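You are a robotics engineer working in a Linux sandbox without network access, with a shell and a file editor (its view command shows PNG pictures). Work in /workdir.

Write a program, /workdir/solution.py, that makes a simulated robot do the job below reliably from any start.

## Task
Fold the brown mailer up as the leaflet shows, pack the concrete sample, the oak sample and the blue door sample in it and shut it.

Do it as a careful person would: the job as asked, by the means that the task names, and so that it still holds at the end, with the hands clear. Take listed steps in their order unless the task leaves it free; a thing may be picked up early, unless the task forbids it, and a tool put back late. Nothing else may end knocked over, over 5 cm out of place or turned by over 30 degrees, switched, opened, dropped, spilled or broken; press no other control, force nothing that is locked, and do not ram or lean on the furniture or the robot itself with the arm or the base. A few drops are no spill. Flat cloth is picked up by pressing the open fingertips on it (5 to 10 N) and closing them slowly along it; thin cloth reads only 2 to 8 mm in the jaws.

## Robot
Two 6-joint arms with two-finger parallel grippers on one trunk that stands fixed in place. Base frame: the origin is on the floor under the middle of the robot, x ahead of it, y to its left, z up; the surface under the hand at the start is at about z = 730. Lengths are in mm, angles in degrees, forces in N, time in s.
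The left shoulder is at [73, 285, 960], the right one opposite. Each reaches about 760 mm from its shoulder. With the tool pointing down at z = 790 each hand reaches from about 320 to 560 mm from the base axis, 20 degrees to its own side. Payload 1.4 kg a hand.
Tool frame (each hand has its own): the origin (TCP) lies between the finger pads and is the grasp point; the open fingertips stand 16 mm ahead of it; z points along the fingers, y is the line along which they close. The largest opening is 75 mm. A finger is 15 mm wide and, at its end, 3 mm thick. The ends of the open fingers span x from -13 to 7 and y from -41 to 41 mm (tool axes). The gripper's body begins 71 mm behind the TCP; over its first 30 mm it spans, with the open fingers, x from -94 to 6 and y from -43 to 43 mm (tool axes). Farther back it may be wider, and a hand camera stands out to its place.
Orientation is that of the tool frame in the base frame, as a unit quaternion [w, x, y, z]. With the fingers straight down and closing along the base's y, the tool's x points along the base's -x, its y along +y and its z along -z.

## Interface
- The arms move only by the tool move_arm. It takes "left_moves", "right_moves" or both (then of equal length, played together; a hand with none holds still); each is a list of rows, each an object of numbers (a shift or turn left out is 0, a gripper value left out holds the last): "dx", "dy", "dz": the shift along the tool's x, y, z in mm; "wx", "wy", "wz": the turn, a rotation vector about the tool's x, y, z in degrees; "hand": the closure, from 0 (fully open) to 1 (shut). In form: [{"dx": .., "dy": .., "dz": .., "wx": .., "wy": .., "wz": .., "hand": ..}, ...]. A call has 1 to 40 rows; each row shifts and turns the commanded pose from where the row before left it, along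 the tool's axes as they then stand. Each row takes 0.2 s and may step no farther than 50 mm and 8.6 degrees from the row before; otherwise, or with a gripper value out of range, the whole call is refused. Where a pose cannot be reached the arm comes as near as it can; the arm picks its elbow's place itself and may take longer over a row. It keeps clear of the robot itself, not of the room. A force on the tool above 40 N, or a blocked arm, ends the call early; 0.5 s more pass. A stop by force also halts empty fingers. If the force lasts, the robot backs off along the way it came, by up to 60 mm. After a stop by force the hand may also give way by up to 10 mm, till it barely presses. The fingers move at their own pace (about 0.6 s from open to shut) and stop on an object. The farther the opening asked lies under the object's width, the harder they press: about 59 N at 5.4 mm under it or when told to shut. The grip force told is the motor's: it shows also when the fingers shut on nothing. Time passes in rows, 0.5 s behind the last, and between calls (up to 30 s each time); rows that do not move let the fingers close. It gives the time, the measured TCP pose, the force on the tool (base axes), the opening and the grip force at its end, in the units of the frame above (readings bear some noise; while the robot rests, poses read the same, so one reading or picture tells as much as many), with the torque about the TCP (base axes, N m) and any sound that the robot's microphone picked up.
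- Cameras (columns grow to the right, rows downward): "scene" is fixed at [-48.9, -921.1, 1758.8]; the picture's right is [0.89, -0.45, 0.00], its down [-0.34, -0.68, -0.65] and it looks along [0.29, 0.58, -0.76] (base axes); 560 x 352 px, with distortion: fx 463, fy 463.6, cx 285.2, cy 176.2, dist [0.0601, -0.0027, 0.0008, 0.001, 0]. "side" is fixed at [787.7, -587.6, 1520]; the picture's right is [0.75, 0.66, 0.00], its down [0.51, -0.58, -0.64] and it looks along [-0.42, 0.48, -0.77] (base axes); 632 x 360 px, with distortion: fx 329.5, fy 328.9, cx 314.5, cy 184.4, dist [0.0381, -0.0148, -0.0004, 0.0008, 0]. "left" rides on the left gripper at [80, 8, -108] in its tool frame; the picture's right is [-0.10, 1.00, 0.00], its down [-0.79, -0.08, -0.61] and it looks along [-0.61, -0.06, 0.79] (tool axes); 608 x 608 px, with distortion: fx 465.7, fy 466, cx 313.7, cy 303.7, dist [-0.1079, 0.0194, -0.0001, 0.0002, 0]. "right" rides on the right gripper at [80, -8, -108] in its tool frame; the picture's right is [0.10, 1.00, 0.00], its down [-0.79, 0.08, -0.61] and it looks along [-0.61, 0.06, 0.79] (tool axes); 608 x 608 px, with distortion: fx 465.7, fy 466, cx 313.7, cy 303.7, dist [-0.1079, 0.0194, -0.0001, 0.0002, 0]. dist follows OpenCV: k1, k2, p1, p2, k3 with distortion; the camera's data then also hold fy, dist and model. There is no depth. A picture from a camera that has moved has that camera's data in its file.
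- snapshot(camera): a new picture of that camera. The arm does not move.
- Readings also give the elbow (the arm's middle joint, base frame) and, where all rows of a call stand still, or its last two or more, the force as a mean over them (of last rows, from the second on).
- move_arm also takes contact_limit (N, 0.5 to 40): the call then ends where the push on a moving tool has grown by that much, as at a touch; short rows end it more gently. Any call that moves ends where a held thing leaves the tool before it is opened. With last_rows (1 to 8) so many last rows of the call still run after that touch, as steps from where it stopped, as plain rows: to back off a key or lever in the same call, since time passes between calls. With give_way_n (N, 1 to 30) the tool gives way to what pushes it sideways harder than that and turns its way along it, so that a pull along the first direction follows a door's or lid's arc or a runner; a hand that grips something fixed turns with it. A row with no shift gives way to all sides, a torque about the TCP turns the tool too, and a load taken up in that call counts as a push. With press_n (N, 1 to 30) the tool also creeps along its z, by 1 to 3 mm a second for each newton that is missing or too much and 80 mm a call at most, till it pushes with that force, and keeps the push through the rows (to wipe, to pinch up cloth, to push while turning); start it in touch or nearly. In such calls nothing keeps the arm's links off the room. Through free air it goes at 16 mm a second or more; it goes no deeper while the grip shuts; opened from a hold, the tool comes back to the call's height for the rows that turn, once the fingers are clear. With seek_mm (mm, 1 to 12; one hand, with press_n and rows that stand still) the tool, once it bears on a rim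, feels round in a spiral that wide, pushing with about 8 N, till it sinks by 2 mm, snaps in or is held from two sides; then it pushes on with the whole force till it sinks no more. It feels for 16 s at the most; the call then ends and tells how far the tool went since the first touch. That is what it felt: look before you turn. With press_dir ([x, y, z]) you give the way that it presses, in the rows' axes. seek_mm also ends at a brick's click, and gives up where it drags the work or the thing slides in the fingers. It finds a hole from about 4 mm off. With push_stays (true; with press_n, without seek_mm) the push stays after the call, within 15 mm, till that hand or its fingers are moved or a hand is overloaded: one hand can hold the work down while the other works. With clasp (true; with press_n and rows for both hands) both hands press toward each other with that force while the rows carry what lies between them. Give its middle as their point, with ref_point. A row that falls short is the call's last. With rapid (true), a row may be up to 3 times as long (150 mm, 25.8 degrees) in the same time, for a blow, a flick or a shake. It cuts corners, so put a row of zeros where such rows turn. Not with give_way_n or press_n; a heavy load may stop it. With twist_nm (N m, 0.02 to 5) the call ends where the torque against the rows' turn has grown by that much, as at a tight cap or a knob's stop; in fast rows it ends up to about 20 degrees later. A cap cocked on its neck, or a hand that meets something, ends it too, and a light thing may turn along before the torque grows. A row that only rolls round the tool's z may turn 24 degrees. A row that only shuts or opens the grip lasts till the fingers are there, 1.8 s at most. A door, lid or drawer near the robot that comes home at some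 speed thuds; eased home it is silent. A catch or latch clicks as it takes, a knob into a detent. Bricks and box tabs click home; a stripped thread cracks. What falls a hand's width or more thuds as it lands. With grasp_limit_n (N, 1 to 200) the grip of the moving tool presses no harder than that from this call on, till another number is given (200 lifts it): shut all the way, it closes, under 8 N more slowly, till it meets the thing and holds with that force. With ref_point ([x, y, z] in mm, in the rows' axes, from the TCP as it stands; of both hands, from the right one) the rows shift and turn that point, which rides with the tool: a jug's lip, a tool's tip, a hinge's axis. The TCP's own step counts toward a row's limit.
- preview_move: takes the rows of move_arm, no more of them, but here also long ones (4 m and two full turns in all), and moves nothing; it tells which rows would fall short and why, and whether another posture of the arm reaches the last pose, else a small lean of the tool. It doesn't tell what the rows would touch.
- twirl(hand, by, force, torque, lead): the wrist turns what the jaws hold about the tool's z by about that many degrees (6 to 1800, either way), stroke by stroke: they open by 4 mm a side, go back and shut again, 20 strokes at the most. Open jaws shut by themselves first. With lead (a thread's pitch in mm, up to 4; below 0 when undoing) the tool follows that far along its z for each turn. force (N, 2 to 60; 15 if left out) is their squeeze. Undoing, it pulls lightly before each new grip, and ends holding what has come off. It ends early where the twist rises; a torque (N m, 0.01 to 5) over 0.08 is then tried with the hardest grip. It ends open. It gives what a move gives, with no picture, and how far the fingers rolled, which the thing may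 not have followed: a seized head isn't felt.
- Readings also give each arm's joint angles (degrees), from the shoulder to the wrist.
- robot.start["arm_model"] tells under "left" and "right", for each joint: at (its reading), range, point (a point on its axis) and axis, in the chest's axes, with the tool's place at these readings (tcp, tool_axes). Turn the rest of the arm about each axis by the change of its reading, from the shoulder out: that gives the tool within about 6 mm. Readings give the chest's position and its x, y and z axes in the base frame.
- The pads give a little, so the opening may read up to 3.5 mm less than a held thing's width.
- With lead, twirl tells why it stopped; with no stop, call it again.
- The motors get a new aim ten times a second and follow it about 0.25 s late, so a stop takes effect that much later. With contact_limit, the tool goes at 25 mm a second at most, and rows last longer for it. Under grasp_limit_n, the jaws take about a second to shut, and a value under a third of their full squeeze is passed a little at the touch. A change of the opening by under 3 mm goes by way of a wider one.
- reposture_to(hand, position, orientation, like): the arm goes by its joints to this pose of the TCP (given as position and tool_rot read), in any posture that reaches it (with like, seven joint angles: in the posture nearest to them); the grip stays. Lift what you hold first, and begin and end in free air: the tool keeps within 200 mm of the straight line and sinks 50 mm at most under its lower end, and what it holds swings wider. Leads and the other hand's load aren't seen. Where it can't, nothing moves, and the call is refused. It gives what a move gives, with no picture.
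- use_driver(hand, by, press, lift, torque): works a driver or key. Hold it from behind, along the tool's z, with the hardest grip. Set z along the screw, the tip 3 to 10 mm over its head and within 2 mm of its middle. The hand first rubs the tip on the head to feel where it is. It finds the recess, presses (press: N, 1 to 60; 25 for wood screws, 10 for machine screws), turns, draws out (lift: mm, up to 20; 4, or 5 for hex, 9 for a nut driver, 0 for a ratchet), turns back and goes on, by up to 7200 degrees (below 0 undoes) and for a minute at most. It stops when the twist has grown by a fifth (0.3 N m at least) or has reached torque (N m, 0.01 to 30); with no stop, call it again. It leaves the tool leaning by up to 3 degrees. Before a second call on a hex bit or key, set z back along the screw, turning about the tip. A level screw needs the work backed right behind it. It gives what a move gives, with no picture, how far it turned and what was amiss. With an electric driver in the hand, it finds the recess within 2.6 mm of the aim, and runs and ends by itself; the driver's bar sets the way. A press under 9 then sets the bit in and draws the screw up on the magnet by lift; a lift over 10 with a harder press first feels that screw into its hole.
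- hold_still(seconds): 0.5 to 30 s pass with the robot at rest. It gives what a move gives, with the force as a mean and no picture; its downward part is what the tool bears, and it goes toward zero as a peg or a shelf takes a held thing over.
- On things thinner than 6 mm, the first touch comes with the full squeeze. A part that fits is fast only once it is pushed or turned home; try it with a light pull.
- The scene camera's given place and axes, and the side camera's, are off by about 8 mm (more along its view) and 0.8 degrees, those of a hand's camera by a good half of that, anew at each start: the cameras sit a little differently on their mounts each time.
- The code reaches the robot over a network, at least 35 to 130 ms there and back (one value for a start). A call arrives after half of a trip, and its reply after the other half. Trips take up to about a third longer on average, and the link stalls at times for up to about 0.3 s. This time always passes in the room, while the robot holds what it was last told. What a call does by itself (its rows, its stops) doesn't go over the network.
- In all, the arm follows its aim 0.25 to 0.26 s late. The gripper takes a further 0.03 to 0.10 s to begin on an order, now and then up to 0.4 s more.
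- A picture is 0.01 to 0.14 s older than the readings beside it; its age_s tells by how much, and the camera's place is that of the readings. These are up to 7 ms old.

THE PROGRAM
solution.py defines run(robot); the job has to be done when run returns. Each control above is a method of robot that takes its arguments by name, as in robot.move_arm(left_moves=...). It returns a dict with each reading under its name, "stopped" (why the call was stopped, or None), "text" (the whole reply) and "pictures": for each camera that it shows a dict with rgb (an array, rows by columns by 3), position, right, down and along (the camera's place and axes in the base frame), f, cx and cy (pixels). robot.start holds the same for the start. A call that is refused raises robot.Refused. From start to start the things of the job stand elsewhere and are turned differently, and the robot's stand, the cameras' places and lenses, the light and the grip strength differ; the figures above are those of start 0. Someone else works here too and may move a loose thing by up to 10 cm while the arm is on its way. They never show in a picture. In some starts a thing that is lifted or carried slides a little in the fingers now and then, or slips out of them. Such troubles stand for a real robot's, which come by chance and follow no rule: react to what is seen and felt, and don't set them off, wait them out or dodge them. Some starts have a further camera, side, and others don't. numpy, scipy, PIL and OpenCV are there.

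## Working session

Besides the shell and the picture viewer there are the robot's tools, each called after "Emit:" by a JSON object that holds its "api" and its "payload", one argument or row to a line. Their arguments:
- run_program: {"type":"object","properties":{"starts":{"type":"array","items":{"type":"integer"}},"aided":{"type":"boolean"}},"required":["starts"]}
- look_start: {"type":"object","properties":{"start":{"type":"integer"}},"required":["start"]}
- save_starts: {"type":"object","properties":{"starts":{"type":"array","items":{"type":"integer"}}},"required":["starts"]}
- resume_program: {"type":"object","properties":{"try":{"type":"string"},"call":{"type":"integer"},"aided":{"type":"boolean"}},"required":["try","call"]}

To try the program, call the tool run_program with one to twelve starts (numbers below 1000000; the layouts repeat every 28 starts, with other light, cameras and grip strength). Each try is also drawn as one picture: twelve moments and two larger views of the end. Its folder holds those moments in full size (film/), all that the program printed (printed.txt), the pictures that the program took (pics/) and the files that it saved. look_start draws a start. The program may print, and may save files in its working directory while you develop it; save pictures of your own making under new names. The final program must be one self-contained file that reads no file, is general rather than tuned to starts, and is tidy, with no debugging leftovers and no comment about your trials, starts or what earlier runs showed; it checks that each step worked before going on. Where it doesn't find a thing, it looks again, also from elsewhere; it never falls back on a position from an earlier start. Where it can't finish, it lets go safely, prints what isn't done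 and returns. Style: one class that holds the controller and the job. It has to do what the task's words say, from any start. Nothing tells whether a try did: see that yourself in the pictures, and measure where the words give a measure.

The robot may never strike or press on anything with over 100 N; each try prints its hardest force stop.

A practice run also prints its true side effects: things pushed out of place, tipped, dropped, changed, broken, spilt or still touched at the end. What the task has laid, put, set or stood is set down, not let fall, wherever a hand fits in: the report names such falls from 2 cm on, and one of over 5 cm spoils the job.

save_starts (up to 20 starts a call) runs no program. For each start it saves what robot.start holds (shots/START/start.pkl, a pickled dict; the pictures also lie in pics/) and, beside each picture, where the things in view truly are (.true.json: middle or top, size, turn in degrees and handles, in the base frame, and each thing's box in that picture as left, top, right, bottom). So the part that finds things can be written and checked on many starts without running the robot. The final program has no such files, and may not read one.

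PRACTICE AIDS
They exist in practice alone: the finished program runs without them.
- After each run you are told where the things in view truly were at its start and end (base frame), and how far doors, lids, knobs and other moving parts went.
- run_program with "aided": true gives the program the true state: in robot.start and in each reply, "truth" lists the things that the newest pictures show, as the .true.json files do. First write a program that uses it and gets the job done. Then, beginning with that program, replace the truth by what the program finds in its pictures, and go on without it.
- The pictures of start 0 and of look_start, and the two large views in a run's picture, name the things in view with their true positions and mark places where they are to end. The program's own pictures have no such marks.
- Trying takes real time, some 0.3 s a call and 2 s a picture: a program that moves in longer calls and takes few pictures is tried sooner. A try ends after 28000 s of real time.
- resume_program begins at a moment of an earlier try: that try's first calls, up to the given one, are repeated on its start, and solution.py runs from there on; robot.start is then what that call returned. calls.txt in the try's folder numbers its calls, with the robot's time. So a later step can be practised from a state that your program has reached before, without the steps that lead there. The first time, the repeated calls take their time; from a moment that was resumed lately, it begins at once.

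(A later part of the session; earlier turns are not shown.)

```bash
cd /workdir/dev && cat see.py devx.py x.py dry.py off.py ed.py
```

```text
# ---- seeing
def ramp(value, zero, one):
    return np.clip((value - zero) / (one - zero), 0, 1)


def read_colours(cam):
    """Add to a picture how much each pixel looks like the green mat, like card, like grey and like blue."""
    rgb = cv2.GaussianBlur(cam["rgb"].astype(np.float32), (0, 0), 0.7)
    level = np.log(rgb + 8)
    red, blue = level[..., 0] - level[..., 1], level[..., 2] - level[..., 1]
    green = (red < -0.06) & (blue < -0.05) & (rgb[..., 1] > 35)
    usual = [np.median(v[green]) for v in (red, blue, rgb[..., 1])] if green.sum() > 2000 else (-0.11, -0.24, 90)
    red, blue, light = red - usual[0], blue - usual[1], rgb[..., 1] / usual[2]
    mat = ramp(red + 0.6 * blue, 0.15, 0.10) * ramp(blue, 0.16, 0.10)
    card, deep = ramp(red - blue, 0.17, 0.25) * (1 - mat), ramp(blue - red, 0.24, 0.34)
    return dict(cam, mat=mat, card=card, blue=deep, grey=(1 - mat) * (1 - card) * (1 - deep) * ramp(light, 0.5, 0.7),
                redness=rgb[..., 0] - 0.75 * rgb[..., 1])


def paint(shape, polygons):
    mask = np.zeros(shape, np.uint8)
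    for polygon in polygons:
        cv2.fillPoly(mask, [np.rint(np.clip(polygon, -3000, 3000) * 8).astype(np.int32)], 1, shift=3)
    return mask


def grow(mask, radius):
    return cv2.dilate(mask, cv2.getStructuringElement(cv2.MORPH_ELLIPSE, (2 * radius + 1,) * 2))


def box_mask(cam, outlines):
    return paint(cam["mat"].shape, np.split(project(cam, outlines), OUTLINE_ENDS))


def sample_mask(cam, pose, grown=(0, 0)):
    corners = project(cam, sample_corners(pose, grown)).astype(np.float32)
    return paint(cam["mat"].shape, [cv2.convexHull(corners)[:, 0]])


# A map of the table: its cells' size and their middles in the base frame.
CELL = 5.0
MAP = np.stack(np.meshgrid(np.arange(-100, 1000, CELL), np.arange(-800, 650, CELL)), -1)


def cells(points):
    return (np.asarray(points)[..., :2] - MAP[0, 0]) / CELL


def at_cells(chart, points):
    column, row = np.moveaxis(cells(points), -1, 0)
    return map_coordinates(chart, [row, column], order=1)


def chart(cam, layer, z=TABLE):
    """A layer of a picture, laid on the map."""
    pixels = project(cam, np.dstack([MAP, np.full(MAP.shape[:2], z)])).astype(np.float32)
    return cv2.remap(layer.astype(np.float32), pixels[..., 0], pixels[..., 1], cv2.INTER_LINEAR)


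def stencil(polygons, heading, radius):
    turn = rot(EZ, heading)[:2, :2]
    return paint((2 * radius + 1,) * 2, [polygon[:, :2] @ turn.T / CELL + radius for polygon in polygons])


def match(layer, mask):
    return cv2.filter2D(layer, -1, mask / np.float32(mask.sum()), borderType=cv2.BORDER_CONSTANT)


def search_blank(cams, headings, bias):
    """The pose in which the flat blank covers the most card amid the most mat, and how well it does, up to 2."""
    layer = sum(chart(cam, cam["card"] - cam["mat"]) for cam in cams) / len(cams)
    found = []
    for heading in headings:
        inside = stencil(OUTLINES.values(), heading, 76)
        score = match(layer, inside) - match(layer, grow(inside, 7) - inside) + bias
        found.append((score.max(), *MAP.reshape(-1, 2)[score.argmax()], heading))
    best = max(found)
    return np.array(best[1:]), best[0]


def find_edges(cam, pixel, normal, reach):
    """Where the picture passes from card to mat along each normal, and whether it does."""
    offsets = np.arange(-reach - 4, reach + 4.01, 0.5)
    line = pixel[:, None] + normal[:, None] * offsets[None, :, None]
    card, mat, red = (map_coordinates(cam[layer], [line[..., 1], line[..., 0]], order=1, cval=np.nan)
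                      for layer in ("card", "mat", "redness"))
    drop = red[:, 6:-10] - red[:, 10:-6]
    drop = np.where((card[:, :-16] > 0.5) & (mat[:, 16:] > 0.3) & np.isfinite(drop), drop, 0)
    offsets = offsets[8:-8]
    best = np.argmax(drop * np.exp(-0.5 * (offsets / reach) ** 2), 1)
    rows = np.arange(len(best))
    found = (drop[rows, best] > 5) & (best > 0) & (best < len(offsets) - 1)
    best = np.clip(best, 1, len(offsets) - 2)
    before, peak, after = drop[rows, best - 1], drop[rows, best], drop[rows, best + 1]
    fine = np.clip(0.5 * (before - after) / np.minimum(before - 2 * peak + after, -1e-6), -0.5, 0.5)
    return pixel + normal * (offsets[best] + 0.5 * fine)[:, None], found


def edge_normals(cam, points, ahead):
    pixel = project(cam, points)
    along = project(cam, ahead) - pixel
    return pixel, along[:, ::-1] * [-1, 1] / np.maximum(np.linalg.norm(along, axis=1), 1e-9)[:, None]


def jacobian(function, x, step=0.01):
    value = function(x)
    return value, np.column_stack([(function(x + d) - value) / step for d in np.eye(len(x)) * step])


def robust_fit(miss, x, spread, scale):
    """Least squares that gives outliers little say and holds x near zero. Gives x and the information on it."""
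    prior = np.diag((2 * scale / spread) ** 2)
    for _ in range(3):
        error, jac = jacobian(miss, x)
        weight = 1 / (1 + (error / scale) ** 2)
        information = jac.T @ (jac * weight[:, None])
        x = x - np.linalg.solve(information + prior, jac.T @ (weight * error) + prior @ x)
    return x, information


def climb(score, x, steps, scales):
    """Raise a score by trying steps of falling size along each axis."""
    x, best = np.array(x, float), score(x)
    for scale in scales:
        for _ in range(12):
            start = best
            for step in np.diag(steps)[steps > 0] * scale:
                for trial in (x + step, x - step):
                    value = score(trial)
                    if value > best:
                        x, best = trial, value
                        break
            if best == start:
                break
    return x, best


def place_camera(cam, pose, spread):
    """Fit a camera's place to the flat blank lying at a pose. Gives the camera, its information and the match."""
    turn, shift = box_frame(pose)
    near = -0.25 * (np.linalg.norm(MAP - pose[:2], axis=2) / 100) ** 2
    seems = search_blank([cam], pose[2] + np.arange(-8, 9, 2), near)[0]
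    cam = moved(cam, np.r_[0, 0, pose[2] - seems[2], (pose - seems)[:2], 0], box_frame(seems)[1])
    points, outward = RIM @ turn.T + shift, RIM_NORMALS @ turn.T
    x = np.zeros(6)
    for reach in (24, 16, 10, 6, 4, 3, 3):
        pixel, normal = edge_normals(moved(cam, x), points, points + cross(outward, EZ))
        normal *= np.sign(((project(moved(cam, x), points + outward) - pixel) * normal).sum(1))[:, None]
        target, found = find_edges(cam, pixel, normal, reach)
        if found.sum() < 20:
            return cam, None, 0

        def miss(x):
            return ((project(moved(cam, x), points[found]) - target[found]) * normal[found]).sum(1)

        x, information = robust_fit(miss, x, np.repeat(spread, 3), max(reach / 5, 0.5))
    return moved(cam, x), information, int((np.abs(miss(x)) < 1).sum())


def shrunk(cam, layer, about):
    """A camera with pixels about 2 mm wide at a point, and a layer of its picture in square mm."""
    size = np.linalg.norm(cam["at"] - about) / cam["f"][0]
    by = max(round(2.2 / size), 1)
    layer = cv2.resize(layer, None, fx=1 / by, fy=1 / by, interpolation=cv2.INTER_AREA) * np.float32(by * size) ** 2
    return dict(cam, mat=layer, f=cam["f"] / by, c=(cam["c"] + 0.5) / by - 0.5), layer.astype(np.float32)


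def total(layer, mask):
    return cv2.mean(layer, mask)[0] * cv2.countNonZero(mask)


def rough_box(cams, pose, folds, former, roam=False):
    """Fit the box's outline to the card in the pictures. The creases in former may still be at those angles.

    With roam, the box may stand a hand's width away."""
    views = [shrunk(cam, cam["card"] - cam["mat"], box_frame(pose)[1]) for cam in cams]
    hoped, before = (np.array(list(angles.values())) for angles in (folds, {**folds, **former}))
    worked = np.array([name in former for name in folds])
    low, high = np.minimum(hoped, before) - 25, np.maximum(hoped, before) + 20

    def score(x):
        if (x[3:] < low).any() or (x[3:] > high).any():
            return -np.inf
        outlines = placed(OUTLINES, x[:3], dict(zip(folds, x[3:])))
        return sum(total(layer, box_mask(cam, outlines)) for cam, layer in views) - 8 * np.abs(x[3:] - hoped).sum()

    def fit(share):
        shifts = list(product(range(-120, 121, 40), range(-120, 121, 40), (-24, 0, 24))) if roam else [(0, 0, 0)]
        x = max((np.r_[pose + shift, hoped + (before - hoped) * share] for shift in shifts), key=score)
        x = climb(score, x, np.r_[2, 2, 0.7, 0 * worked], (12, 5))[0]
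        return climb(score, x, np.r_[2, 2, 0.7, 2 * worked], (8, 3, 1))

    x = max(map(fit, (0, 0.5, 1) if np.abs(hoped - before).max() > 15 else (0,)), key=lambda result: result[1])[0]
    return x[:3], dict(zip(folds, x[3:]))


def box_edges(cam, pose, folds, reach):
    """The box's edges that stand against the mat: which they are, their card face, and where and how they show."""
    edges = placed(EDGES, pose, folds)
    mask = box_mask(cam, placed(OUTLINES, pose, folds))
    pixel, normal = edge_normals(cam, edges[:, 0], edges[:, 1])
    index, normal = np.tile(np.arange(len(edges)), 2), np.vstack([normal, -normal])
    across = ((project(cam, edges[:, 2]) - pixel)[index] * normal).sum(1)
    outside, inside = (map_coordinates(mask, (pixel[index] + normal * by).T[::-1], order=0) for by in (2, -2))
    keep = (outside == 0) & (inside == 1)
    target, found = find_edges(cam, (pixel[index] + normal * np.abs(across)[:, None])[keep], normal[keep], reach)
    return index[keep][found], np.sign(across)[keep][found, None], target[found], normal[keep][found]


def fine_box(cams, pose, folds, loose):
    """Fit the box's pose and its loose creases to its edges."""
    names = list(folds)
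    spread = np.r_[6, 6, 3, [5.0 if name in loose else 1.5 for name in names], [0.15] * 3 * len(cams)]
    x = np.zeros(len(spread))

    def state(x):
        turns = x[3 + len(names):].reshape(-1, 3)
        return (pose + x[:3], {name: folds[name] + by for name, by in zip(names, x[3:])},
                [moved(cam, np.r_[turn, 0, 0, 0]) for cam, turn in zip(cams, turns)])

    def miss(x):
        *box, views = state(x)
        edges = placed(EDGES, *box)
        return np.concatenate([((project(cam, edges[i, 0] + face * (edges[i, 2] - edges[i, 0])) - target) * normal).sum(1)
                               for cam, (i, face, target, normal) in zip(views, seen)])

    for reach in (7, 4, 3):
        *box, views = state(x)
        seen = [box_edges(cam, *box, reach) for cam in views]
        x = robust_fit(miss, x, spread, reach / 4)[0]
    pose, fitted, _ = state(x)
    return pose, {**folds, **{name: fitted[name] for name in loose}}


def misfit(cam, pose, folds):
    """How much of the box would lie on mat in a picture, or how much card beside it, as a share of its area."""
    mask = box_mask(cam, placed(OUTLINES, pose, folds))
    inner, wider = 1 - grow(1 - mask, 4), grow(mask, 4)
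    wrong = max(total(cam["mat"], inner), total(cam["card"], grow(wider, 12) - wider))
    return wrong / max(total(cam["card"] + cam["mat"], mask), 500)


def sample_layers(cam, colour, box):
    """How much each pixel speaks for a sample of a colour, and how much it looks like what lies round one."""
    ground = np.maximum(cam["mat"], cam["card"] * grow(box_mask(cam, placed(OUTLINES, *box)), 2))
    others = sum(cam[other] for other in ("card", "blue") if other != colour)
    return np.clip(np.maximum(cam[colour], 0.4 * cam["grey"]) * (1 - ground) - ground - others, -1, 1), ground


def fit_sample(cams, colour, box, pose):
    """Fit a sample's outline to the pictures. Gives its pose and, up to 1, how well it shows in the best of them."""
    layers = [sample_layers(cam, colour, box) for cam in cams]
    pose = climb(lambda x: sum(total(own, sample_mask(cam, x)) for cam, (own, _) in zip(cams, layers)),
                 pose, np.array([1, 1, 1.5]), (8, 4, 2, 1, 0.5))[0]
    shows = []
    for cam, (own, ground) in zip(cams, layers):
        ring = sample_mask(cam, pose, (12, 12)) - sample_mask(cam, pose, (4, 4))
        whole = (np.abs(project(cam, sample_corners(pose)) / own.shape[::-1] - 0.5) < 0.5).all()
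        shows.append(whole * max(cv2.mean(own, sample_mask(cam, pose))[0], 0) * cv2.mean(ground, ring)[0])
    return pose, max(shows)


def search_sample(cams, colour, box, allowed):
    """The likeliest places of a sample, the best first, each with how well it shows."""
    charts = [[chart(cam, layer, TABLE + 14) for layer in sample_layers(cam, colour, box)] for cam in cams]
    headings, scores = np.arange(0, 180, 15), []
    for heading in headings:
        inside = stencil([SAMPLE[:4]], heading, 16)
        ring = grow(inside, 5) - grow(inside, 2)
        scores.append(sum((np.maximum(match(own, inside), 0) * match(ground, ring)) ** 2 for own, ground in charts))
    best, found = np.max(scores, 0) * allowed, []
    for _ in range(3):
        row, column = np.unravel_index(best.argmax(), best.shape)
        if best[row, column] < 0.04:
            break
        found.append(fit_sample(cams, colour, box, [*MAP[row, column], headings[np.argmax(scores, 0)[row, column]]]))
        best[np.linalg.norm(MAP - MAP[row, column], axis=2) < 50] = 0
    return sorted(found, key=lambda place: -place[1])




import pickle, time, os, traceback
np.set_printoptions(suppress=True, linewidth=250, precision=1)
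SHORT = {'front wall': 'front', 'back wall': 'back', 'lid': 'lid', 'tuck flap': 'tuck'}
for _s in ('left', 'right'):
    for _a, _b in (('front ear', 'front ear'), ('back ear', 'back ear'), ('outer wall', 'outer'), ('wall top', 'top'), ('inner wall', 'inner'), ('lid wing', 'wing')):
        SHORT[_s + ' ' + _a] = _s + ' ' + _b
ABBR = lambda k: k.replace('left ', 'L').replace('right ', 'R').replace('front ear', 'fe').replace('back ear', 'be').replace('outer', 'o').replace('inner', 'i').replace('wing', 'w').replace('top', 't')
def slim(c): return {**{k: c[k] for k in ('at', 'axes', 'f', 'c', 'dist')}, 'png': cv2.imencode('.png', c['rgb'])[1]}
def fat(c): return read_colours(dict(c, rgb=cv2.imdecode(c['png'], 1)))
class Halt(Exception): pass


class Dev(MailerJob):
    cheat = False; stop = None; nlook = 0; tf = {}; things = {}; _a = {}

    def log(s, *a):
        with open('log.txt', 'a') as f: print('%.0f' % s.now['time'], *a, file=f)

    def absorb(s):
        tr = s.now.get('truth', [])
        s.tf = {**s.tf, **{SHORT[t['name'][13:]]: t['now'] for t in tr if t['name'][13:] in SHORT}}
        s.things = {**s.things, **{t['name']: t for t in tr}}

    def thing(s, name): return next((t for k, t in s.things.items() if k.startswith(name)), None)

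    def tbox(s):
        t = s.things.get('brown mailer')
        if t: return np.array([t['centre'][0], t['centre'][1], (t['yaw'] + 270) % 360 - 180])

    def boxoff(s):
        if s.tbox() is None: return np.zeros(3)
        d = s.tbox() - s.box; return np.r_[rot(EZ, s.box[2])[:2, :2].T @ d[:2], wrap(d[2])]

    def picture(s, camera):
        c = super().picture(camera); s.absorb(); return c

    def play(s, paths, openings=None, carrying=False, **o):
        try: super().play(paths, openings, carrying, **o)
        finally: s.note(traceback.extract_stack()[-4:-1], list(paths))

    def wait(s, t): super().wait(t); s.note([], [])

    def note(s, st, hands):
        s.absorb(); f = lambda v: '(%.0f %.0f %.0f)' % tuple(v); R, t = box_frame(s.box)
        o = ['   ' + '>'.join(x.name for x in st[-3:] if x.name not in ('stroke', '<lambda>', 'achieve'))]
        for h in hands:
            tip = s.tip_at(h, s.joints(h))[0]
            o += [h[0] + f(R.T @ (tip - t)), 'e' + f(R.T @ (tip - s.tip_pose(h)[0])), 'F' + f(R.T @ s.now[h + '_contact_force']), 'w%.0f' % s.now[h + '_grip_width']]
        a = {ABBR(k): round(v) for k, v in s.tf.items()}; ch = {k: v for k, v in a.items() if v != s._a.get(k, 0)}; s._a = a
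        d = s.boxoff()
        if abs(d - s.__dict__.get('_d', 0)).max() > 1.2: o += ['box' + f(d)]; s._d = d
        if s.things.get('brown mailer', {}).get('tilt', 0) > 0: o += ['tilt%d' % s.things['brown mailer']['tilt']]
        s.log(*o, ' '.join('%s=%d' % kv for kv in ch.items()), s.now.get('stopped') or '', *[l for l in s.now['text'].split('\n') if 'heard' in l])

    def keep(s, cams, hoped, hands):
        s.nlook += 1
        pickle.dump(dict(cams=[slim(c) for c in cams], hoped=hoped, hands=hands, box=s.box, folds=s.folds, former=s.former, tbox=s.tbox(), tf=s.tf,
                         backdrop={h: np.packbits(v) if np.ndim(v) else 0 for h, v in s.backdrop.items()}), open('look%02d.pkl' % s.nlook, 'wb'))

    def compare(s, agree, hoped):
        e = {k: s.folds[k] - v for k, v in s.tf.items()}
        s.log('LOOK', s.nlook, s.box, 'off', s.boxoff(), 'n', agree, ' '.join('%s=%.0f%+.0f' % (ABBR(k), s.tf[k], v) for k, v in e.items() if abs(v) > 3 or k in hoped))
        if s.cheat:
            s.folds = s.former = {**s.folds, **s.tf}
            if abs(s.boxoff()).max() > 8: s.box = s.tbox(); s.log('CHEAT box')

    def soff(s, name, p):
        t = s.thing(name)
        return '' if not t else '%.0f,%.0f/%.0f' % (*(p[:2] - np.array(t['centre'][:2])), wrap(2 * (p[2] - t['yaw'] - 90)) / 2)

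    def keep_samples(s, cams, found):
        s.log('SAMPLES', *['| %s %s %s' % (n, s.soff(n, f[0][0]) if f else '', ' '.join('%.2f' % x[1] for x in f)) for n, f in found.items()])
        pickle.dump(dict(cams=[slim(c) for c in cams], box=s.box, folds=s.folds, things=s.things), open('samples%04d.pkl' % s.now['time'], 'wb'))

    def log_sample(s, name, shows, cam): s.log('close', name, s.samples[name], s.soff(name, s.samples[name]), '%.2f' % shows)

    def keep_inside(s):
        c = s.view('left'); pickle.dump(dict(cams=[slim(c)], box=s.box, folds=s.folds, things=s.things), open('inside%04d.pkl' % s.now['time'], 'wb'))
        s.log('inside', s.inside())

    def inside(s):
        if s.tbox() is None: return ''
        R, t = box_frame(s.tbox())
        return ' '.join('%s%s/%.0f/%d' % (n[:3], R.T @ (x['centre'] - t), wrap(2 * (x['yaw'] + 90 - s.tbox()[2])) / 2, x['tilt']) for n in SAMPLE_COLOURS for x in [s.thing(n)] if x)

    def mark(s, name):
        s.wait(.5); d = {k: v for k, v in s.__dict__.items() if k not in ('robot', 'now', 'stop', 'cheat')}; d['_t'] = s.now['time']
        pickle.dump(d, open(name + '.pkl', 'wb')); s.log('MARK', name, s._a)
        if name == s.stop: raise Halt

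    def go(s, *stages):
        try:
            for f in stages: f()
        except Halt: pass
        except Exception: print(traceback.format_exc()[-900:])
        print('t%.0f' % s.now['time'], {k: v for k, v in s._a.items() if v})


def resume(robot):
    import base64, zlib
    d = Dev.__new__(Dev); d.__dict__.update(pickle.loads(zlib.decompress(base64.b64decode(STATE)))); d.robot = robot; d.now = dict(robot.start)
    return d


def run(robot):
    d = Dev(robot); d.go(d.work)
exec(open('off.py').read())
import vis,sys
class Dry(Dev):
    def log(s,*a):
        if a[0] in ('MISS','MISS fly','CROWDED','nudge'): print('  ',s.step,*a)
        if a[0]=='STEP': s.step=a[1]
        if a[0]=='slide': print('s%d/%d%s'%(a[2],a[3],'' if len(a[4])==2 else '*'),end=' ')
        if a[0]=='aside': print('aside',a[1],np.round(a[2]),a[3],a[4],None if a[5] is None else np.round(a[5]),end=' ')
    step='';rows=0
    def play(s,paths,openings=None,carrying=False,**o):
        s.rows+=max(map(len,paths.values()))+2.5
        for h,p in paths.items():
            s.aim[h]=p[-1]; s.now[h+'_joint angles']=np.insert(p[-1],2,0)
            if openings is not None: s.opening[h]=float(np.atleast_1d(openings)[-1]); s.now[h+'_grip_width']=max(s.opening[h],47)
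    def synchronise(s,h,q): pass
    def wait(s,t): s.rows+=5*t
    def lacking(s,h,a=0): s.clicks+=1; return NO_PUSH
    def look(s,hoped=None,hands=HANDS):
        s.former,s.folds=s.folds,{**s.folds,**(hoped or {})}; s.park(hands); s.former=s.folds
    def find_blank(s): pass
    def take_sights(s,r): pass
    def note_backdrop(s): pass
    def keep_inside(s): pass
    def mark(s,n): pass
    def find_samples(s): s.watch_from("left",BENCH_VIEWS[3]); s.free=(MAP[...,1]<295)&(MAP[...,0]>200)&(paint(MAP.shape[:2],np.split(cells(placed(OUTLINES,s.box,s.folds)),OUTLINE_ENDS))==0)
    def survey(s): s.find_samples()
    def close_look(s,name,pose): s.fly("left", backed(pose, 90), 69.0)
for k in map(int,sys.argv[1:]):
    class R: start=pickle.load(open(f'/workdir/shots/{k}/start.pkl','rb'))
    d=Dry(R); T=vis.truth(k); R_,t=vis.truepose(T); d.box=np.array([*t[:2],np.degrees(np.arctan2(R_[1,0],R_[0,0]))])
    d.samples={n:np.array([*t['centre'][:2],t['yaw']+90]) for n in SAMPLE_COLOURS for kk,t in T.items() if kk.startswith(n)}
    t0=time.time(); print('start',k); d.work(); print(round(d.rows/5),'s sim',round(time.time()-t0),'s cpu')
import pickle,glob
exec(''.join(open('/workdir/dev/'+f).read() for f in ['core.py','model.py','see.py','plan.py','ctl.py','job.py','devx.py']))
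Dev.log=lambda s,*a:print(*a)
def load(run,name):
    d=Dev.__new__(Dev); d.__dict__.update(pickle.load(open(glob.glob('/workdir/runs/%s*'%run)[0]+'/'+name+'.pkl','rb'))); return d
def fresh(s):
    class R: start=pickle.load(open(f'/workdir/shots/{s}/start.pkl','rb'))
    return Dev(R)
def sub(f,a,b,n=1):
    s=open(f).read(); assert s.count(a)>=1,(f,a); open(f,'w').write(s.replace(a,b) if n==0 else s.replace(a,b,n))
def cut(f,a,b,new=''):
    s=open(f).read(); i=s.index(a); j=s.index(b,i); open(f,'w').write(s[:i]+new+s[j:])
```

```bash
cd /workdir/runs && for s in 93 71; do echo "== $s"; awk '/MARK ears/{f=1} f{print} /MARK peeled/{exit}' 073_start$s/log.txt | grep -E "braced|LOOK|STEP|MARK" | cut -c1-210; done
```

```text
== 93
624 MARK ears {'Rfe': 88, 'front': 74, 'Lfe': 70, 'Ro': 0, 'Rt': 1, 'Ri': 0, 'Rbe': 89, 'Lt': 1, 'Li': 1, 'Lo': 0, 'Lbe': 92, 'back': 69, 'Lw': 0, 'lid': 11, 'Rw': 0, 'tuck': 18}
624 STEP lift the left side's edge
624 STEP move the mailer
638 LOOK 18 [ 432.5 -130.2   -0.1] off [-1.5  2.2  0.1] n [0.] front=86+2 back=69+2
650    peel_side>peel>braced l(-22 211 7) e(-2 -4 2) F(1 13 2) w75 r(-29 -151 1) e(-4 -1 -4) F(1 -6 24) w0  
653    peel_side>peel>braced l(-19 194 36) e(-2 -2 -2) F(-2 12 8) w75 r(-29 -152 1) e(-4 -2 -4) F(-0 -4 21) w0 Lfe=82 Lt=13 Li=36 
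654    peel_side>peel>braced l(-19 214 26) e(-1 2 1) F(3 -3 -0) w75 r(-29 -153 1) e(-4 -3 -4) F(0 -1 25) w0 Lt=1 Li=14 
666 LOOK 19 [ 432.4 -131.    -0.1] off [-1.4  3.   0.1] n [0.1] front=86+4 Lfe=82-11 Li=14+3 back=69+2
666 STEP lift the right side's edge
677    peel_side>peel>braced r(-19 -200 10) e(2 16 4) F(1 -7 10) w75 l(-28 152 1) e(-3 2 -4) F(1 7 25) w0 Rt=0 
680    peel_side>peel>braced r(-13 -162 22) e(5 34 -16) F(2 -0 1) w74 l(-28 152 0) e(-3 2 -5) F(-1 4 24) w0 Rfe=125 Rbe=118 
682    peel_side>peel>braced r(-18 -212 25) e(0 1 0) F(2 0 -1) w74 l(-30 155 -1) e(-5 5 -6) F(-1 1 26) w0 Rfe=88 front=79 Rbe=89 
693 LOOK 20 [ 432.5 -131.2   -0.1] off [-1.5  3.2  0.1] n [0.2] front=79+13 Lfe=82-11 Ri=-0+1 back=69+2
693 STEP lift the right side's edge
704    peel_side>peel>braced r(-22 -213 5) e(-2 3 -1) F(0 -14 1) w75 l(-27 151 1) e(-2 1 -4) F(0 5 23) w0  
707    peel_side>peel>braced r(-21 -195 36) e(-3 1 -1) F(-2 -9 8) w75 l(-28 152 1) e(-3 2 -4) F(-0 5 23) w0 Rt=12 Ri=36 
709    peel_side>peel>braced r(-18 -212 25) e(0 1 -0) F(-0 0 -1) w74 l(-28 153 0) e(-3 3 -5) F(-1 2 24) w0 Rt=-1 Ri=12 
720 LOOK 21 [ 432.6 -131.    -0.1] off [-1.6  3.   0.1] n [0.2] front=79+15 Lfe=82-11 Ri=12+1 back=69+2
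722 MARK peeled {'Rfe': 88, 'front': 79, 'Lfe': 82, 'Ro': 0, 'Rt': -1, 'Ri': 12, 'Rbe': 89, 'Lt': 1, 'Li': 14, 'Lo': 0, 'Lbe': 92, 'back': 69, 'Lw': 0, 'lid': 10, 'Rw': 0, 'tuck': 18}
== 71
569 MARK ears {'front': 78, 'Rfe': 89, 'Lfe': 36, 'Ro': 0, 'Rt': 1, 'Lo': 0, 'Ri': 0, 'back': 69, 'Rbe': 89, 'Lt': 1, 'Li': 1, 'Rw': 0, 'Lbe': 93, 'lid': 10, 'tuck': 18, 'Lw': 0}
569 STEP lift the left side's edge
569 STEP move the mailer
584 LOOK 17 [ 432.5 -130.8    0.7] off [ -2.7 -10.2   0.3] n [0.] front=86-0 Lfe=36+36 back=69+1
595    peel_side>peel>braced l(-23 214 9) e(-3 -2 4) F(-1 13 4) w75 r(-29 -151 1) e(-4 -1 -4) F(2 -5 20) w0  
598    peel_side>peel>braced l(-13 155 22) e(5 -43 -15) F(4 -4 6) w74 r(-29 -151 1) e(-4 -1 -4) F(0 -3 20) w0 Lt=0 Li=0 Lbe=122 
600    peel_side>peel>braced l(-18 210 23) e(1 -3 -2) F(-1 -0 -2) w74 r(-29 -153 0) e(-4 -3 -5) F(1 0 21) w0 Lfe=34 Lbe=93 
612 LOOK 18 [ 431.3 -130.4    0.9] off [ -2.5 -10.5   0.1] n [0.1] front=86+0 Lfe=36+36 back=68+1 Li=0+1
612 STEP lift the left side's edge
624    peel_side>peel>braced l(-22 212 9) e(-2 -4 3) F(1 11 7) w75 r(-27 -150 1) e(-2 0 -4) F(0 -4 20) w0 front=85 
626    peel_side>peel>braced l(-16 157 20) e(1 -41 -17) F(-2 2 3) w74 r(-27 -151 1) e(-2 -1 -4) F(-1 -4 20) w0 box(-4 -10 1) Lfe=47 Lo=1 Li=-1 Lbe=121 
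628    peel_side>peel>braced l(-19 210 22) e(-0 -3 -3) F(-1 1 -0) w75 r(-27 -152 1) e(-2 -2 -4) F(-0 1 22) w0 front=83 Lfe=37 Lo=0 Lt=1 Li=0 Lbe=93 
640 LOOK 19 [ 429.3 -128.4    1.8] off [ -2.7 -11.5   0.2] n [0.1] front=83+3 Lfe=37+35 back=68+1 Li=0+1
640 STEP lift the left side's edge
652    peel_side>peel>braced l(-24 213 8) e(-4 -2 2) F(-0 13 4) w75 r(-29 -150 1) e(-4 -0 -4) F(1 -5 19) w0  
654    peel_side>peel>braced l(-14 157 20) e(4 -41 -16) F(2 -2 1) w74 r(-29 -151 1) e(-4 -1 -4) F(1 -2 18) w0 box(-8 -10 2) Lfe=47 Lo=1 Lt=0 Li=-1 Lbe=129 
656    peel_side>peel>braced l(-18 211 24) e(0 -2 -0) F(3 -0 -1) w74 r(-29 -152 0) e(-4 -2 -5) F(-0 -2 22) w0 Lfe=46 Lo=0 Li=0 Lbe=93 
668 LOOK 20 [ 423.9 -127.2    3.5] off [ -2.6 -11.7   0.5] n [0.1] front=83+3 Lfe=46+25 back=67+1 Li=0+2
668 STEP lift the left side's edge
679    peel_side>peel>braced l(-23 211 9) e(-3 -4 3) F(2 10 4) w75 r(-28 -151 1) e(-3 -1 -4) F(2 -6 18) w0  
682    peel_side>peel>braced l(-19 195 36) e(-2 -3 -0) F(4 7 6) w75 r(-29 -152 1) e(-4 -2 -4) F(-1 -4 22) w0 front=84 Lfe=83 Lt=14 Li=32 
684    peel_side>peel>braced l(-18 216 24) e(-0 3 -0) F(2 -2 -2) w74 r(-28 -153 1) e(-3 -3 -4) F(-0 -1 19) w0 box(-5 -11 0) front=85 Lfe=47 Lt=2 Li=12 
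695 LOOK 21 [ 422.6 -127.1    3.9] off [ -3.4 -10.7   0.1] n [0.1] front=85+1 Lfe=47+24 back=67+1 Li=12+2
695 STEP lift the right side's edge
708    peel_side>peel>braced r(-21 -206 7) e(-1 9 2) F(-2 -8 11) w75 l(-30 151 3) e(-5 1 -2) F(-1 8 29) w0 Rt=0 
710    peel_side>peel>braced r(-12 -153 22) e(6 44 -15) F(-6 4 17) w74 l(-30 152 2) e(-5 2 -3) F(-1 5 28) w0 box(-2 -12 0) front=87 Rfe=132 Rbe=112 
712    peel_side>peel>braced r(-19 -211 24) e(-1 2 -1) F(2 -0 -0) w75 l(-31 155 1) e(-6 5 -4) F(-1 1 26) w0 front=81 Rfe=89 Rbe=89 
724 LOOK 22 [ 423.1 -127.7    3.9] off [ -2.8 -11.1   0.1] n [0.1] front=81+5 Lfe=47+24 Ri=0-1 back=64+1
724 STEP lift the right side's edge
736    peel_side>peel>braced r(-23 -213 5) e(-3 3 -1) F(-2 -14 -1) w75 l(-29 152 2) e(-4 2 -3) F(1 7 30) w0  
739    peel_side>peel>braced r(-18 -195 36) e(-1 1 -2) F(-1 -9 7) w75 l(-29 154 2) e(-4 4 -3) F(0 5 28) w0 Rt=12 Ri=37 
740    peel_side>peel>braced r(-20 -215 26) e(-1 -2 0) F(1 0 -1) w75 l(-29 156 2) e(-4 6 -3) F(-0 2 28) w0 Rt=1 Ri=15 
752 LOOK 23 [ 423.  -128.1    3.9] off [ -2.7 -10.7   0.1] n [0.1] front=81+5 Lfe=47+24 Ri=15+0 back=64+1
754 MARK peeled {'front': 81, 'Rfe': 89, 'Lfe': 47, 'Ro': 0, 'Rt': 1, 'Lo': 0, 'Ri': 15, 'back': 64, 'Rbe': 89, 'Lt': 2, 'Li': 12, 'Rw': 0, 'Lbe': 93, 'lid': 10, 'tuck': 18, 'Lw': 0}
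```

```bash
cd /workdir/runs && for s in 62; do echo "== $s"; awk '/MARK ears/{f=1} f{print} /MARK right/{exit}' 073_start$s/log.txt | grep -vE "watch_from" | cut -c1-190; done
```

```text
== 62
567 MARK ears {'Rfe': 88, 'Ro': 0, 'Rt': 1, 'Ri': 0, 'front': 75, 'Rbe': 90, 'back': 68, 'Lfe': 70, 'Rw': 0, 'Lo': 0, 'lid': 10, 'Lt': 1, 'Lbe': 91, 'Li': 1, 'tuck': 17, 'Lw': 0}
567 STEP lift the left side's edge
567 STEP move the mailer
570    carry>fly r(-67 -56 114) e(1 -0 1) F(-3 1 0) w49  
571    carry r(-63 -28 45) e(0 -0 1) F(1 -1 -0) w49  
572    carry r(-64 -28 44) e(-0 0 1) F(-0 -0 -1) w2 box(-0 4 -1) front=87 back=67 
576    carry r(-95 -17 44) e(1 1 1) F(1 -1 0) w2 box(-25 -16 -27) front=86 back=68 
577    carry r(-64 -28 44) e(-0 0 0) F(2 -0 -1) w50 box(-1 6 0) front=85 
578    carry>lift_off r(-67 -55 107) e(-0 -0 -1) F(-1 0 -1) w50  
582 LOOK 16 [ 433.4 -128.5    0.4] off [-4.4  4.5 -0.4] n [0.4] front=85+2 back=68+1
585    hold>press_on>fly r(-35 -159 64) e(-0 1 1) F(-2 0 1) w0 box(-4 5 -0)  
588    peel_side>hold>press_on r(-28 -154 1) e(-3 -4 -4) F(1 0 22) w0  
590    peel_side>peel>fly l(-20 225 57) e(0 -1 0) F(1 -1 -0) w75  
591    peel_side>peel l(-20 220 16) e(-0 -1 2) F(-1 -0 1) w75  
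593    peel_side>peel>braced l(-21 212 6) e(-1 -4 1) F(-1 14 0) w75 r(-28 -151 1) e(-3 -1 -4) F(-1 -5 22) w0  
596    peel_side>peel>braced l(-19 192 36) e(-1 -4 -2) F(-2 10 6) w75 r(-28 -152 1) e(-3 -2 -4) F(0 -3 21) w0 Lfe=84 Lt=13 Li=37 
598    peel_side>peel>braced l(-20 215 25) e(-1 2 -0) F(2 -2 -0) w75 r(-28 -154 1) e(-3 -4 -4) F(-0 0 22) w0 Lt=1 Li=15 
600    peel_side>peel l(-18 229 71) e(0 1 -1) F(-0 0 -2) w75  
602    peel_side>peel>lift_off r(-38 -162 72) e(-1 0 -1) F(1 1 -1) w0  
609 LOOK 17 [ 434.1 -127.5    0.5] off [-5.1  3.5 -0.5] n [0.6] front=85+5 back=68+1 Lfe=84-13 Li=15+3
609 STEP lift the right side's edge
613    hold>press_on>fly l(-36 159 64) e(-0 -1 1) F(-2 2 1) w0  
616    peel_side>hold>press_on l(-28 157 -2) e(-3 7 -7) F(-0 0 24) w0 Li=14 
618    peel_side>peel>fly r(-20 -224 58) e(1 2 1) F(2 1 1) w75  
619    peel_side>peel r(-20 -220 15) e(0 0 1) F(-0 1 2) w75  
621    peel_side>peel>braced r(-23 -213 4) e(-2 2 -1) F(-1 -15 4) w75 l(-28 153 -0) e(-3 3 -5) F(3 4 21) w0  
624    peel_side>peel>braced r(-19 -195 36) e(-2 1 -2) F(-0 -10 8) w75 l(-29 155 -1) e(-4 5 -6) F(0 2 21) w0 Rt=11 Ri=38 
626    peel_side>peel>braced r(-19 -215 24) e(-1 -2 -1) F(-1 -0 -1) w75 l(-30 157 -2) e(-5 6 -7) F(2 1 22) w0 Rt=1 Ri=16 
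627    peel_side>peel r(-19 -229 71) e(-0 -1 -1) F(1 -0 -2) w75  
630    peel_side>peel>lift_off l(-37 162 72) e(-0 0 -1) F(1 -1 -0) w0  
637 LOOK 18 [ 433.7 -128.5    0.5] off [-4.7  4.6 -0.5] n [0.8] Ri=16+3 front=85+6 back=68+1 Lfe=84-13 Li=14+3
639      
639 MARK peeled {'Rfe': 88, 'Ro': 0, 'Rt': 1, 'Ri': 16, 'front': 85, 'Rbe': 90, 'back': 68, 'Lfe': 84, 'Rw': 0, 'Lo': 0, 'lid': 10, 'Lt': 1, 'Lbe': 91, 'Li': 14, 'tuck': 17, 'Lw': 0}
639 STEP roll the right side wall
641    roll_side>grip_ear>fly l(17 101 118) e(-0 1 0) F(-3 3 -1) w52  
643    roll_side>grip_ear l(57 101 50) e(0 1 2) F(-4 3 1) w52 back=67 
644    roll_side>grip_ear l(56 100 50) e(-0 -0 2) F(-1 0 2) w2 Lbe=90 
647    roll_side>grip_ear l(39 100 39) e(-3 0 -6) F(-6 2 25) w2 box(0 4 0) back=86 
649    roll_side>tip_lid_back>fly r(-17 -21 218) e(-1 -1 0) F(-0 -0 2) w0  
653    roll_side>tip_lid_back r(130 -19 223) e(-3 1 -1) F(-4 0 0) w0 lid=-20 Lbe=89 tuck=8 
656      
658    roll_side>tip_lid_back r(15 -19 232) e(-0 1 0) F(3 1 1) w0 lid=-6 tuck=12 
661 LOOK 19 [ 439.5 -129.9    1.7] off [-3.4  4.   0.3] n [0.3] Ri=16+3 front=85+8 back=86+3 Lfe=84-13 lid=-6-4 Lbe=89-14 Li=14+3 tuck=12+6
665    roll_side>slip_under>fly r(1 -279 48) e(1 -0 0) F(-0 -2 0) w0 box(-3 4 -1)  
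666    roll_side>slip_under r(-1 -264 11) e(-1 -1 0) F(-0 -0 1) w0  
668    roll_side>slip_under r(-1 -239 3) e(-1 -2 -1) F(3 -4 -1) w0  
669    roll_side>steer>glide r(0 -238 22) e(0 -1 -2) F(1 0 -1) w0 Ro=5 Rt=2 Ri=17 
672    roll_side>steer>glide r(2 -214 76) e(-2 -1 -2) F(-0 -1 -1) w0 Ro=19 Rt=8 Ri=27 Lo=1 
674    roll_side>steer>glide r(9 -164 112) e(1 2 3) F(1 -2 -1) w0 Ro=45 Rt=10 Ri=30 
677    roll_side>steer>glide r(10 -124 115) e(-0 3 3) F(3 -3 0) w0 Ro=69 Rt=8 Ri=26 Lbe=90 
678    roll_side>steer>glide r(12 -99 105) e(-1 2 1) F(3 -2 -0) w6 Rfe=89 Ro=88 Rt=5 Ri=22 
679    roll_side>steer>glide r(12 -94 93) e(-3 3 0) F(0 -2 3) w32 Rfe=90 Ro=90 Rt=13 Ri=35 
681    roll_side>steer>glide r(13 -89 78) e(-3 -1 -2) F(-1 0 4) w41 Rt=38 Ri=40 
682    roll_side>steer>glide r(18 -88 60) e(3 -7 -3) F(0 -0 2) w46 Rt=72 
683    roll_side>steer>glide r(17 -84 51) e(3 -4 1) F(-0 -0 2) w45 Rt=88 Ri=37 
684    roll_side>steer>glide r(18 -83 41) e(6 1 5) F(1 0 3) w40 Rt=96 Ri=44 
686    roll_side>steer>glide r(16 -85 30) e(4 6 3) F(0 0 1) w36 box(-4 6 -2) Rt=98 Ri=54 
687    roll_side>lock r(15 -93 29) e(5 6 3) F(1 1 -2) w33 Ri=62 Lbe=91 
688    roll_side>lock r(15 -98 29) e(5 2 3) F(1 1 1) w8 Rt=69 Ri=111 Lo=0 Lbe=90 
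690    roll_side>lock r(15 -99 24) e(5 1 4) F(-1 0 6) w9 Rt=81 Ri=99  heard: click, click
692    roll_side>lock r(10 -99 20) e(0 1 0) F(-0 0 -1) w12 Rt=82 Ri=98 
694    lock>brace r(11 -98 21) e(1 1 -0) F(0 -1 0) w9  
695    lock>brace r(5 -99 16) e(-5 0 -4) F(-2 1 20) w9  
697    roll_side>let_go l(43 100 47) e(4 -1 2) F(0 -0 0) w2  
698    roll_side>let_go l(40 100 45) e(2 -1 1) F(1 -1 0) w30  
699    roll_side>let_go>lift_off l(-31 102 108) e(0 -0 -1) F(1 -3 -1) w30 front=86 
701    roll_side>let_go r(10 -98 21) e(0 1 1) F(-0 -0 -0) w9  
702    roll_side>let_go r(9 -99 20) e(-1 1 0) F(0 0 -1) w30  
703    roll_side>let_go>lift_off r(-50 -99 92) e(1 1 -0) F(2 -1 -1) w30  
711 LOOK 20 [ 440.1 -127.8    0.9] off [-5.   2.9 -0.9] n [0.3] Rfe=90-0 Ro=90+2 Rt=82+2 Ri=98+0 front=86-0 Rbe=90-0 back=86+2 Lfe=84-13 lid=-5-4 Lbe=90-15 Li=14+3 tuck=12+6
713     box(-5 3 -1)  
713 MARK right {'Rfe': 90, 'Ro': 90, 'Rt': 82, 'Ri': 98, 'front': 86, 'Rbe': 90, 'back': 86, 'Lfe': 84, 'Rw': 0, 'Lo': 0, 'lid': -5, 'Lt': 1, 'Lbe': 90, 'Li': 14, 'tuck': 12, 'Lw': 0}
```

```bash
cd /workdir/runs && for s in 93 71 95; do echo "== $s"; awk '/MARK peeled/{f=1} f{print} /MARK right/{exit}' 073_start$s/log.txt | grep -E "lock|let_go|LOOK|STEP" | head -38 | cut -c1-150; done
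```

```text
== 93
722 STEP roll the right side wall
744 LOOK 22 [ 435.3 -131.3    0.2] off [-1.3  3.3 -0.2] n [0.1] front=79+17 Lfe=82-11 Lbe=90-2 back=85+1 lid=-6-1 tuck=12+5
769    roll_side>lock r(18 -93 31) e(8 7 5) F(2 1 -1) w33 Rfe=89 Ro=89 Ri=101 Rbe=89 back=86 
770    roll_side>lock r(16 -99 30) e(6 1 4) F(3 2 -0) w8 Rfe=90 Ro=90 Rt=59 Ri=121 Rbe=90 
772    roll_side>lock r(17 -99 24) e(7 1 4) F(-3 0 8) w10 Rt=58 Ri=120 
773    roll_side>lock r(16 -99 23) e(6 1 3) F(1 1 2) w10 Rt=57 Ri=122 
774    roll_side>lock r(14 -98 25) e(4 1 2) F(1 0 -0) w9 Rt=59 Ri=121 
775    roll_side>lock r(15 -99 25) e(5 1 2) F(3 2 -1) w8 Ri=120 
777    roll_side>lock r(15 -99 22) e(5 1 5) F(-2 1 14) w9 Rt=60 Ri=119 
778    roll_side>lock r(17 -98 23) e(7 1 6) F(-3 -0 4) w9 Rt=65 Ri=115 
780    roll_side>lock l(45 100 42) e(0 0 -5) F(-3 1 12) w2 Rt=60 Ri=111 Rbe=91 back=82 
781    roll_side>lock r(15 -99 25) e(5 1 2) F(4 1 -1) w10 box(-4 6 -3) Rt=62 Ri=118 Rbe=90 Lbe=93 
782    roll_side>lock r(15 -98 25) e(5 1 2) F(1 3 -0) w9  
784    roll_side>lock r(15 -99 22) e(5 1 5) F(-4 1 12) w10 Lbe=92 
786    roll_side>lock r(18 -97 23) e(8 2 6) F(-4 -0 8) w14 Ri=114 
786    roll_side>lock r(18 -97 24) e(8 2 4) F(2 0 -1) w11 Ri=116 
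787    roll_side>lock r(18 -97 24) e(8 2 4) F(1 2 -0) w9 Ri=118 
789    roll_side>lock r(18 -98 21) e(8 1 7) F(-8 -2 24) w9 Rt=64 Ri=115 
790    roll_side>lock r(20 -97 22) e(10 3 8) F(-5 -0 16) w12 box(-2 5 -2) Rt=69 Ri=108 
792    roll_side>lock r(14 -98 24) e(4 1 1) F(1 -0 0) w15 box(-4 6 -3) Rt=60 Ri=117 Lo=1 Lbe=93 
793    roll_side>lock r(13 -99 24) e(4 1 1) F(3 1 0) w9 Rt=61 Ri=119 
794    roll_side>lock r(13 -99 21) e(3 0 4) F(-7 -0 16) w10 Rt=63 Ri=117 Lbe=92 
796    roll_side>lock r(17 -97 22) e(7 2 5) F(-5 -2 10) w13 box(-2 5 -2) Rt=69 Ri=108 Rbe=91 
798    lock>brace r(16 -98 24) e(6 2 3) F(2 1 -0) w9 Ri=111 Rbe=90 back=83 
799    lock>brace r(12 -98 20) e(2 1 -0) F(2 1 15) w9  
800    roll_side>let_go l(48 98 48) e(3 -2 1) F(-1 -0 0) w2  
802    roll_side>let_go l(45 100 46) e(1 0 -0) F(-1 1 -0) w30  
803    roll_side>let_go>lift_off l(-19 99 117) e(2 -1 1) F(1 -2 0) w30 front=83 
805    roll_side>let_go r(16 -99 23) e(6 1 3) F(-0 0 1) w9 box(-5 5 -2)  
806    roll_side>let_go r(16 -97 24) e(6 2 4) F(2 1 -0) w30 box(-5 -3 -2) Rfe=89 Ro=89 Rt=62 Ri=100 Rbe=89 
807    roll_side>let_go>lift_off r(-52 -98 92) e(-1 2 -1) F(2 -0 -1) w30 box(-59 -11 -10) tilt14 Rt=57 Ri=102 Lbe=91 
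814 LOOK 25 [ 381.1 -271.5  -66.8] off [ 21.4 -22.4  88.8] n [27.  37.9 58.9] Rfe=88+22 front=83-13 Lfe=82-10 Ro=48+58 Rt=38+45 Ri=69+28 Rbe=89+9 Li=1
814 STEP roll the right side wall
814 STEP move the mailer
835 LOOK 28 [ 480.9 -346.1    0.5] off [-71.1  93.7   0.5] n [27.4 34.5 50.4] Rfe=88+22 front=83+4 Lfe=82-10 Ro=48+58 Rt=38+45 Ri=69+28 Rbe=87+11 Li=1
835 STEP move the mailer
846    withdraw>let_go r(-33 -49 119) e(1 -0 2) F(-2 0 3) w49 tilt96  
847    withdraw>let_go r(-33 -49 119) e(1 -0 2) F(-2 1 2) w49 tilt96  
== 71
754 STEP roll the right side wall
777 LOOK 24 [ 427.1 -131.     4.6] off [ -2.9 -10.8   0.4] n [0.1] front=81+5 Lfe=47+24 back=86+2 Lbe=90-7 lid=-6-4 tuck=13+5
803    roll_side>lock r(14 -94 27) e(4 6 1) F(1 2 -1) w33 Rfe=89 Ri=86 Rbe=89 
804    roll_side>lock r(13 -98 27) e(3 2 1) F(2 1 0) w8 Rfe=90 Ro=90 Rt=68 Lo=0 Ri=112 Rbe=90 Lbe=92 
806    roll_side>lock r(16 -98 24) e(6 1 4) F(-3 1 9) w9 Lbe=91 
807    roll_side>lock r(14 -98 22) e(4 1 2) F(1 2 -2) w9  
809    roll_side>lock r(12 -98 24) e(2 2 1) F(2 0 1) w8  
810    roll_side>lock r(13 -99 24) e(3 1 1) F(2 1 1) w8  
811    roll_side>lock r(14 -99 21) e(4 1 4) F(-3 -0 9) w9 box(-3 -9 -1)  
813    roll_side>lock r(15 -97 21) e(5 2 4) F(1 0 6) w14 Rfe=91 Rt=70 Ri=105 
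814    roll_side>lock l(44 105 43) e(0 3 -4) F(-6 2 15) w2 Rt=69 Ri=106 back=83 
816    roll_side>lock r(12 -97 24) e(2 2 1) F(1 1 -3) w11 Rfe=90 Rt=67 Ri=111 Lbe=92 
817    roll_side>lock r(12 -99 24) e(2 1 1) F(2 1 -1) w9 Rt=68 Ri=112 
819    roll_side>lock r(13 -99 21) e(3 1 4) F(-5 -1 12) w9 Lbe=91 
821    roll_side>lock r(16 -98 22) e(6 1 5) F(2 1 4) w11 Rt=67 Ri=110 
822    roll_side>lock r(15 -98 23) e(5 1 3) F(1 0 -2) w11 Ri=111 
823    roll_side>lock r(15 -99 23) e(5 1 3) F(2 2 -2) w8 Rt=68 Ri=112 
825    roll_side>lock r(15 -99 20) e(5 0 6) F(-6 0 23) w9 Rt=70 Ri=110 
826    roll_side>lock r(19 -97 21) e(9 3 7) F(-3 -1 18) w16 box(-1 -11 0) Rfe=91 Rt=72 Ri=100 Rbe=91 Lbe=90 
830    roll_side>lock r(11 -98 23) e(1 2 0) F(0 0 0) w11 box(-5 -8 -3) Rfe=90 Rt=68 Ri=111 Rbe=90 Lbe=93 
830    roll_side>lock r(11 -99 23) e(1 1 0) F(2 0 1) w9 Ri=112 Lbe=92 
832    roll_side>lock r(15 -99 21) e(5 1 4) F(-4 -0 11) w9 box(-3 -9 -2) Lbe=91 
833    roll_side>lock r(17 -97 22) e(7 2 5) F(-0 -1 4) w14 Rfe=92 Rt=69 Ri=106 Rbe=92 
835    lock>brace r(14 -98 24) e(4 1 3) F(2 -1 -2) w9 Rfe=90 Ri=111 Rbe=90 Lbe=92 
836    lock>brace r(8 -99 18) e(-2 0 -2) F(0 1 16) w8 box(-5 -9 -2)  
838    roll_side>let_go l(47 99 57) e(3 -3 11) F(-3 0 -6) w2 tilt2 Rt=70 Ri=110 Lbe=89 
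839    roll_side>let_go l(62 93 71) e(18 -10 25) F(-1 0 -2) w30 tilt1 Rt=69 Ri=111 Lbe=90 
841    roll_side>let_go>lift_off l(-7 91 136) e(14 -12 20) F(-1 1 -1) w30 tilt1 front=83 
842    roll_side>let_go r(13 -100 22) e(3 -1 2) F(0 0 -0) w9 box(-7 -9 -1)  
843    roll_side>let_go r(14 -100 22) e(4 -0 2) F(1 2 1) w30 box(-6 -17 -1) Rfe=89 Ro=89 Rt=64 Ri=98 Rbe=89 
845    roll_side>let_go>lift_off r(-52 -99 92) e(-1 1 -1) F(-3 -1 -1) w30 box(-59 -27 -8) tilt14 Rt=61 
852 LOOK 27 [ 420.  -295.8   -2.5] off [-49.6  12.6  29.5] n [21.  20.  30.6] front=83+3 Rfe=89+2 Lfe=47+25 Ro=48+43 Rt=40+44 Ri=66+30 back=68+36 Rbe=
852 STEP roll the right side wall
852 STEP move the mailer
879 LOOK 30 [ 501.  -209.    10.6] off [-74.9  34.4  -0.6] n [13.8 18.  26.6] front=83+2 Lfe=47+25 Ro=48+43 Rt=40+44 Ri=66+31 back=82+32 Li=11+3 Lbe=8
879 STEP move the mailer
891 LOOK 33 [ 501.3 -209.6   10.5] off [-75.3  34.9  -0.5] n [14.1 18.5 29.3] front=83+2 Lfe=47+25 Ro=48+43 Rt=40+44 Ri=66+31 back=82+33 Li=11+3 Lbe=8
891 STEP move the mailer
== 95
726 STEP roll the right side wall
748 LOOK 21 [ 436.8 -131.4    2. ] off [ 1.  -4.7  0. ] n [0.] front=81+19 Lfe=87-15 back=86+3 Li=13+4 Lbe=89-1 lid=-6-4 tuck=12+5
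775    roll_side>lock r(13 -96 27) e(3 4 1) F(1 2 -2) w34 Ri=87 
776    roll_side>lock r(13 -100 28) e(3 -0 2) F(1 1 -0) w8 Rfe=90 Ro=90 Rt=67 Ri=113 Rbe=90 
777    roll_side>lock r(13 -99 23) e(3 0 3) F(-1 1 7) w10 Rt=70 Ri=110 
779    roll_side>lock r(13 -99 23) e(3 0 3) F(-2 -0 2) w11 Rt=69 
780    roll_side>lock r(12 -99 24) e(2 0 1) F(2 -0 -1) w11 Lbe=91 
781    roll_side>lock r(12 -99 23) e(2 1 0) F(2 1 -0) w9 Rt=70 
782    roll_side>lock r(13 -99 21) e(3 0 4) F(-4 0 16) w9 Rt=72 Ri=108 Lbe=90 
784    roll_side>lock r(16 -99 22) e(6 0 5) F(-2 -1 8) w11 Rfe=91 Rt=78 Ri=102 
785    roll_side>lock l(43 103 41) e(-1 2 -5) F(-5 2 13) w2 Ri=101 back=84 
786    roll_side>lock r(12 -99 24) e(2 1 1) F(2 1 -1) w11 box(0 -2 -2) Rfe=90 Rt=75 Ri=104 back=83 Lbe=91 
787    roll_side>lock r(12 -98 24) e(2 1 1) F(3 0 -1) w9 Ri=105 
789    roll_side>lock r(14 -99 21) e(4 0 4) F(-5 -1 14) w10 Rt=77 Ri=104 Lbe=90 
791    roll_side>lock r(16 -99 22) e(6 0 5) F(-2 -1 4) w12 box(2 -3 -1) Rt=78 Ri=102 Lbe=91 
792    roll_side>lock r(14 -98 23) e(4 1 3) F(3 -0 -0) w11 Rt=77 
793    roll_side>lock r(14 -99 23) e(4 1 3) F(1 -0 -1) w9 Ri=104 
794    roll_side>lock r(14 -99 20) e(4 1 6) F(-10 -2 25) w10 Rt=80 Ri=100  heard: click, click
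796    roll_side>lock r(18 -99 22) e(8 0 8) F(-4 -0 12) w12 Lo=0 Ri=99 Lbe=90 
798    lock>brace r(16 -99 24) e(6 1 3) F(2 1 1) w9 Rt=81 back=84 Lbe=91 
799    lock>brace r(10 -99 19) e(-0 0 -1) F(-0 0 20) w9 box(0 -2 -2)  
800    roll_side>let_go l(46 101 47) e(2 -0 1) F(-1 1 -0) w2 back=83 
802    roll_side>let_go l(45 100 46) e(0 -1 0) F(-0 -0 0) w30 back=84 
803    roll_side>let_go>lift_off l(-20 103 116) e(0 0 -0) F(1 -2 -0) w30 front=84 
805    roll_side>let_go r(14 -100 23) e(4 -0 3) F(1 -0 2) w9 box(-2 -3 -1)  
806    roll_side>let_go r(12 -99 22) e(2 1 2) F(0 0 -0) w30 Rt=80 
807    roll_side>let_go>lift_off r(-51 -98 93) e(0 1 0) F(2 0 -1) w30  
815 LOOK 22 [ 433.2 -130.1    0.6] off [ 1.8 -3.9  0.4] n [0.2] front=84-0 Rfe=90-1 Lfe=87-15 Ro=90+2 Rt=80+4 Ri=99-2 back=84+1 Rbe=90-0 Li=13+4 Lbe=9
```

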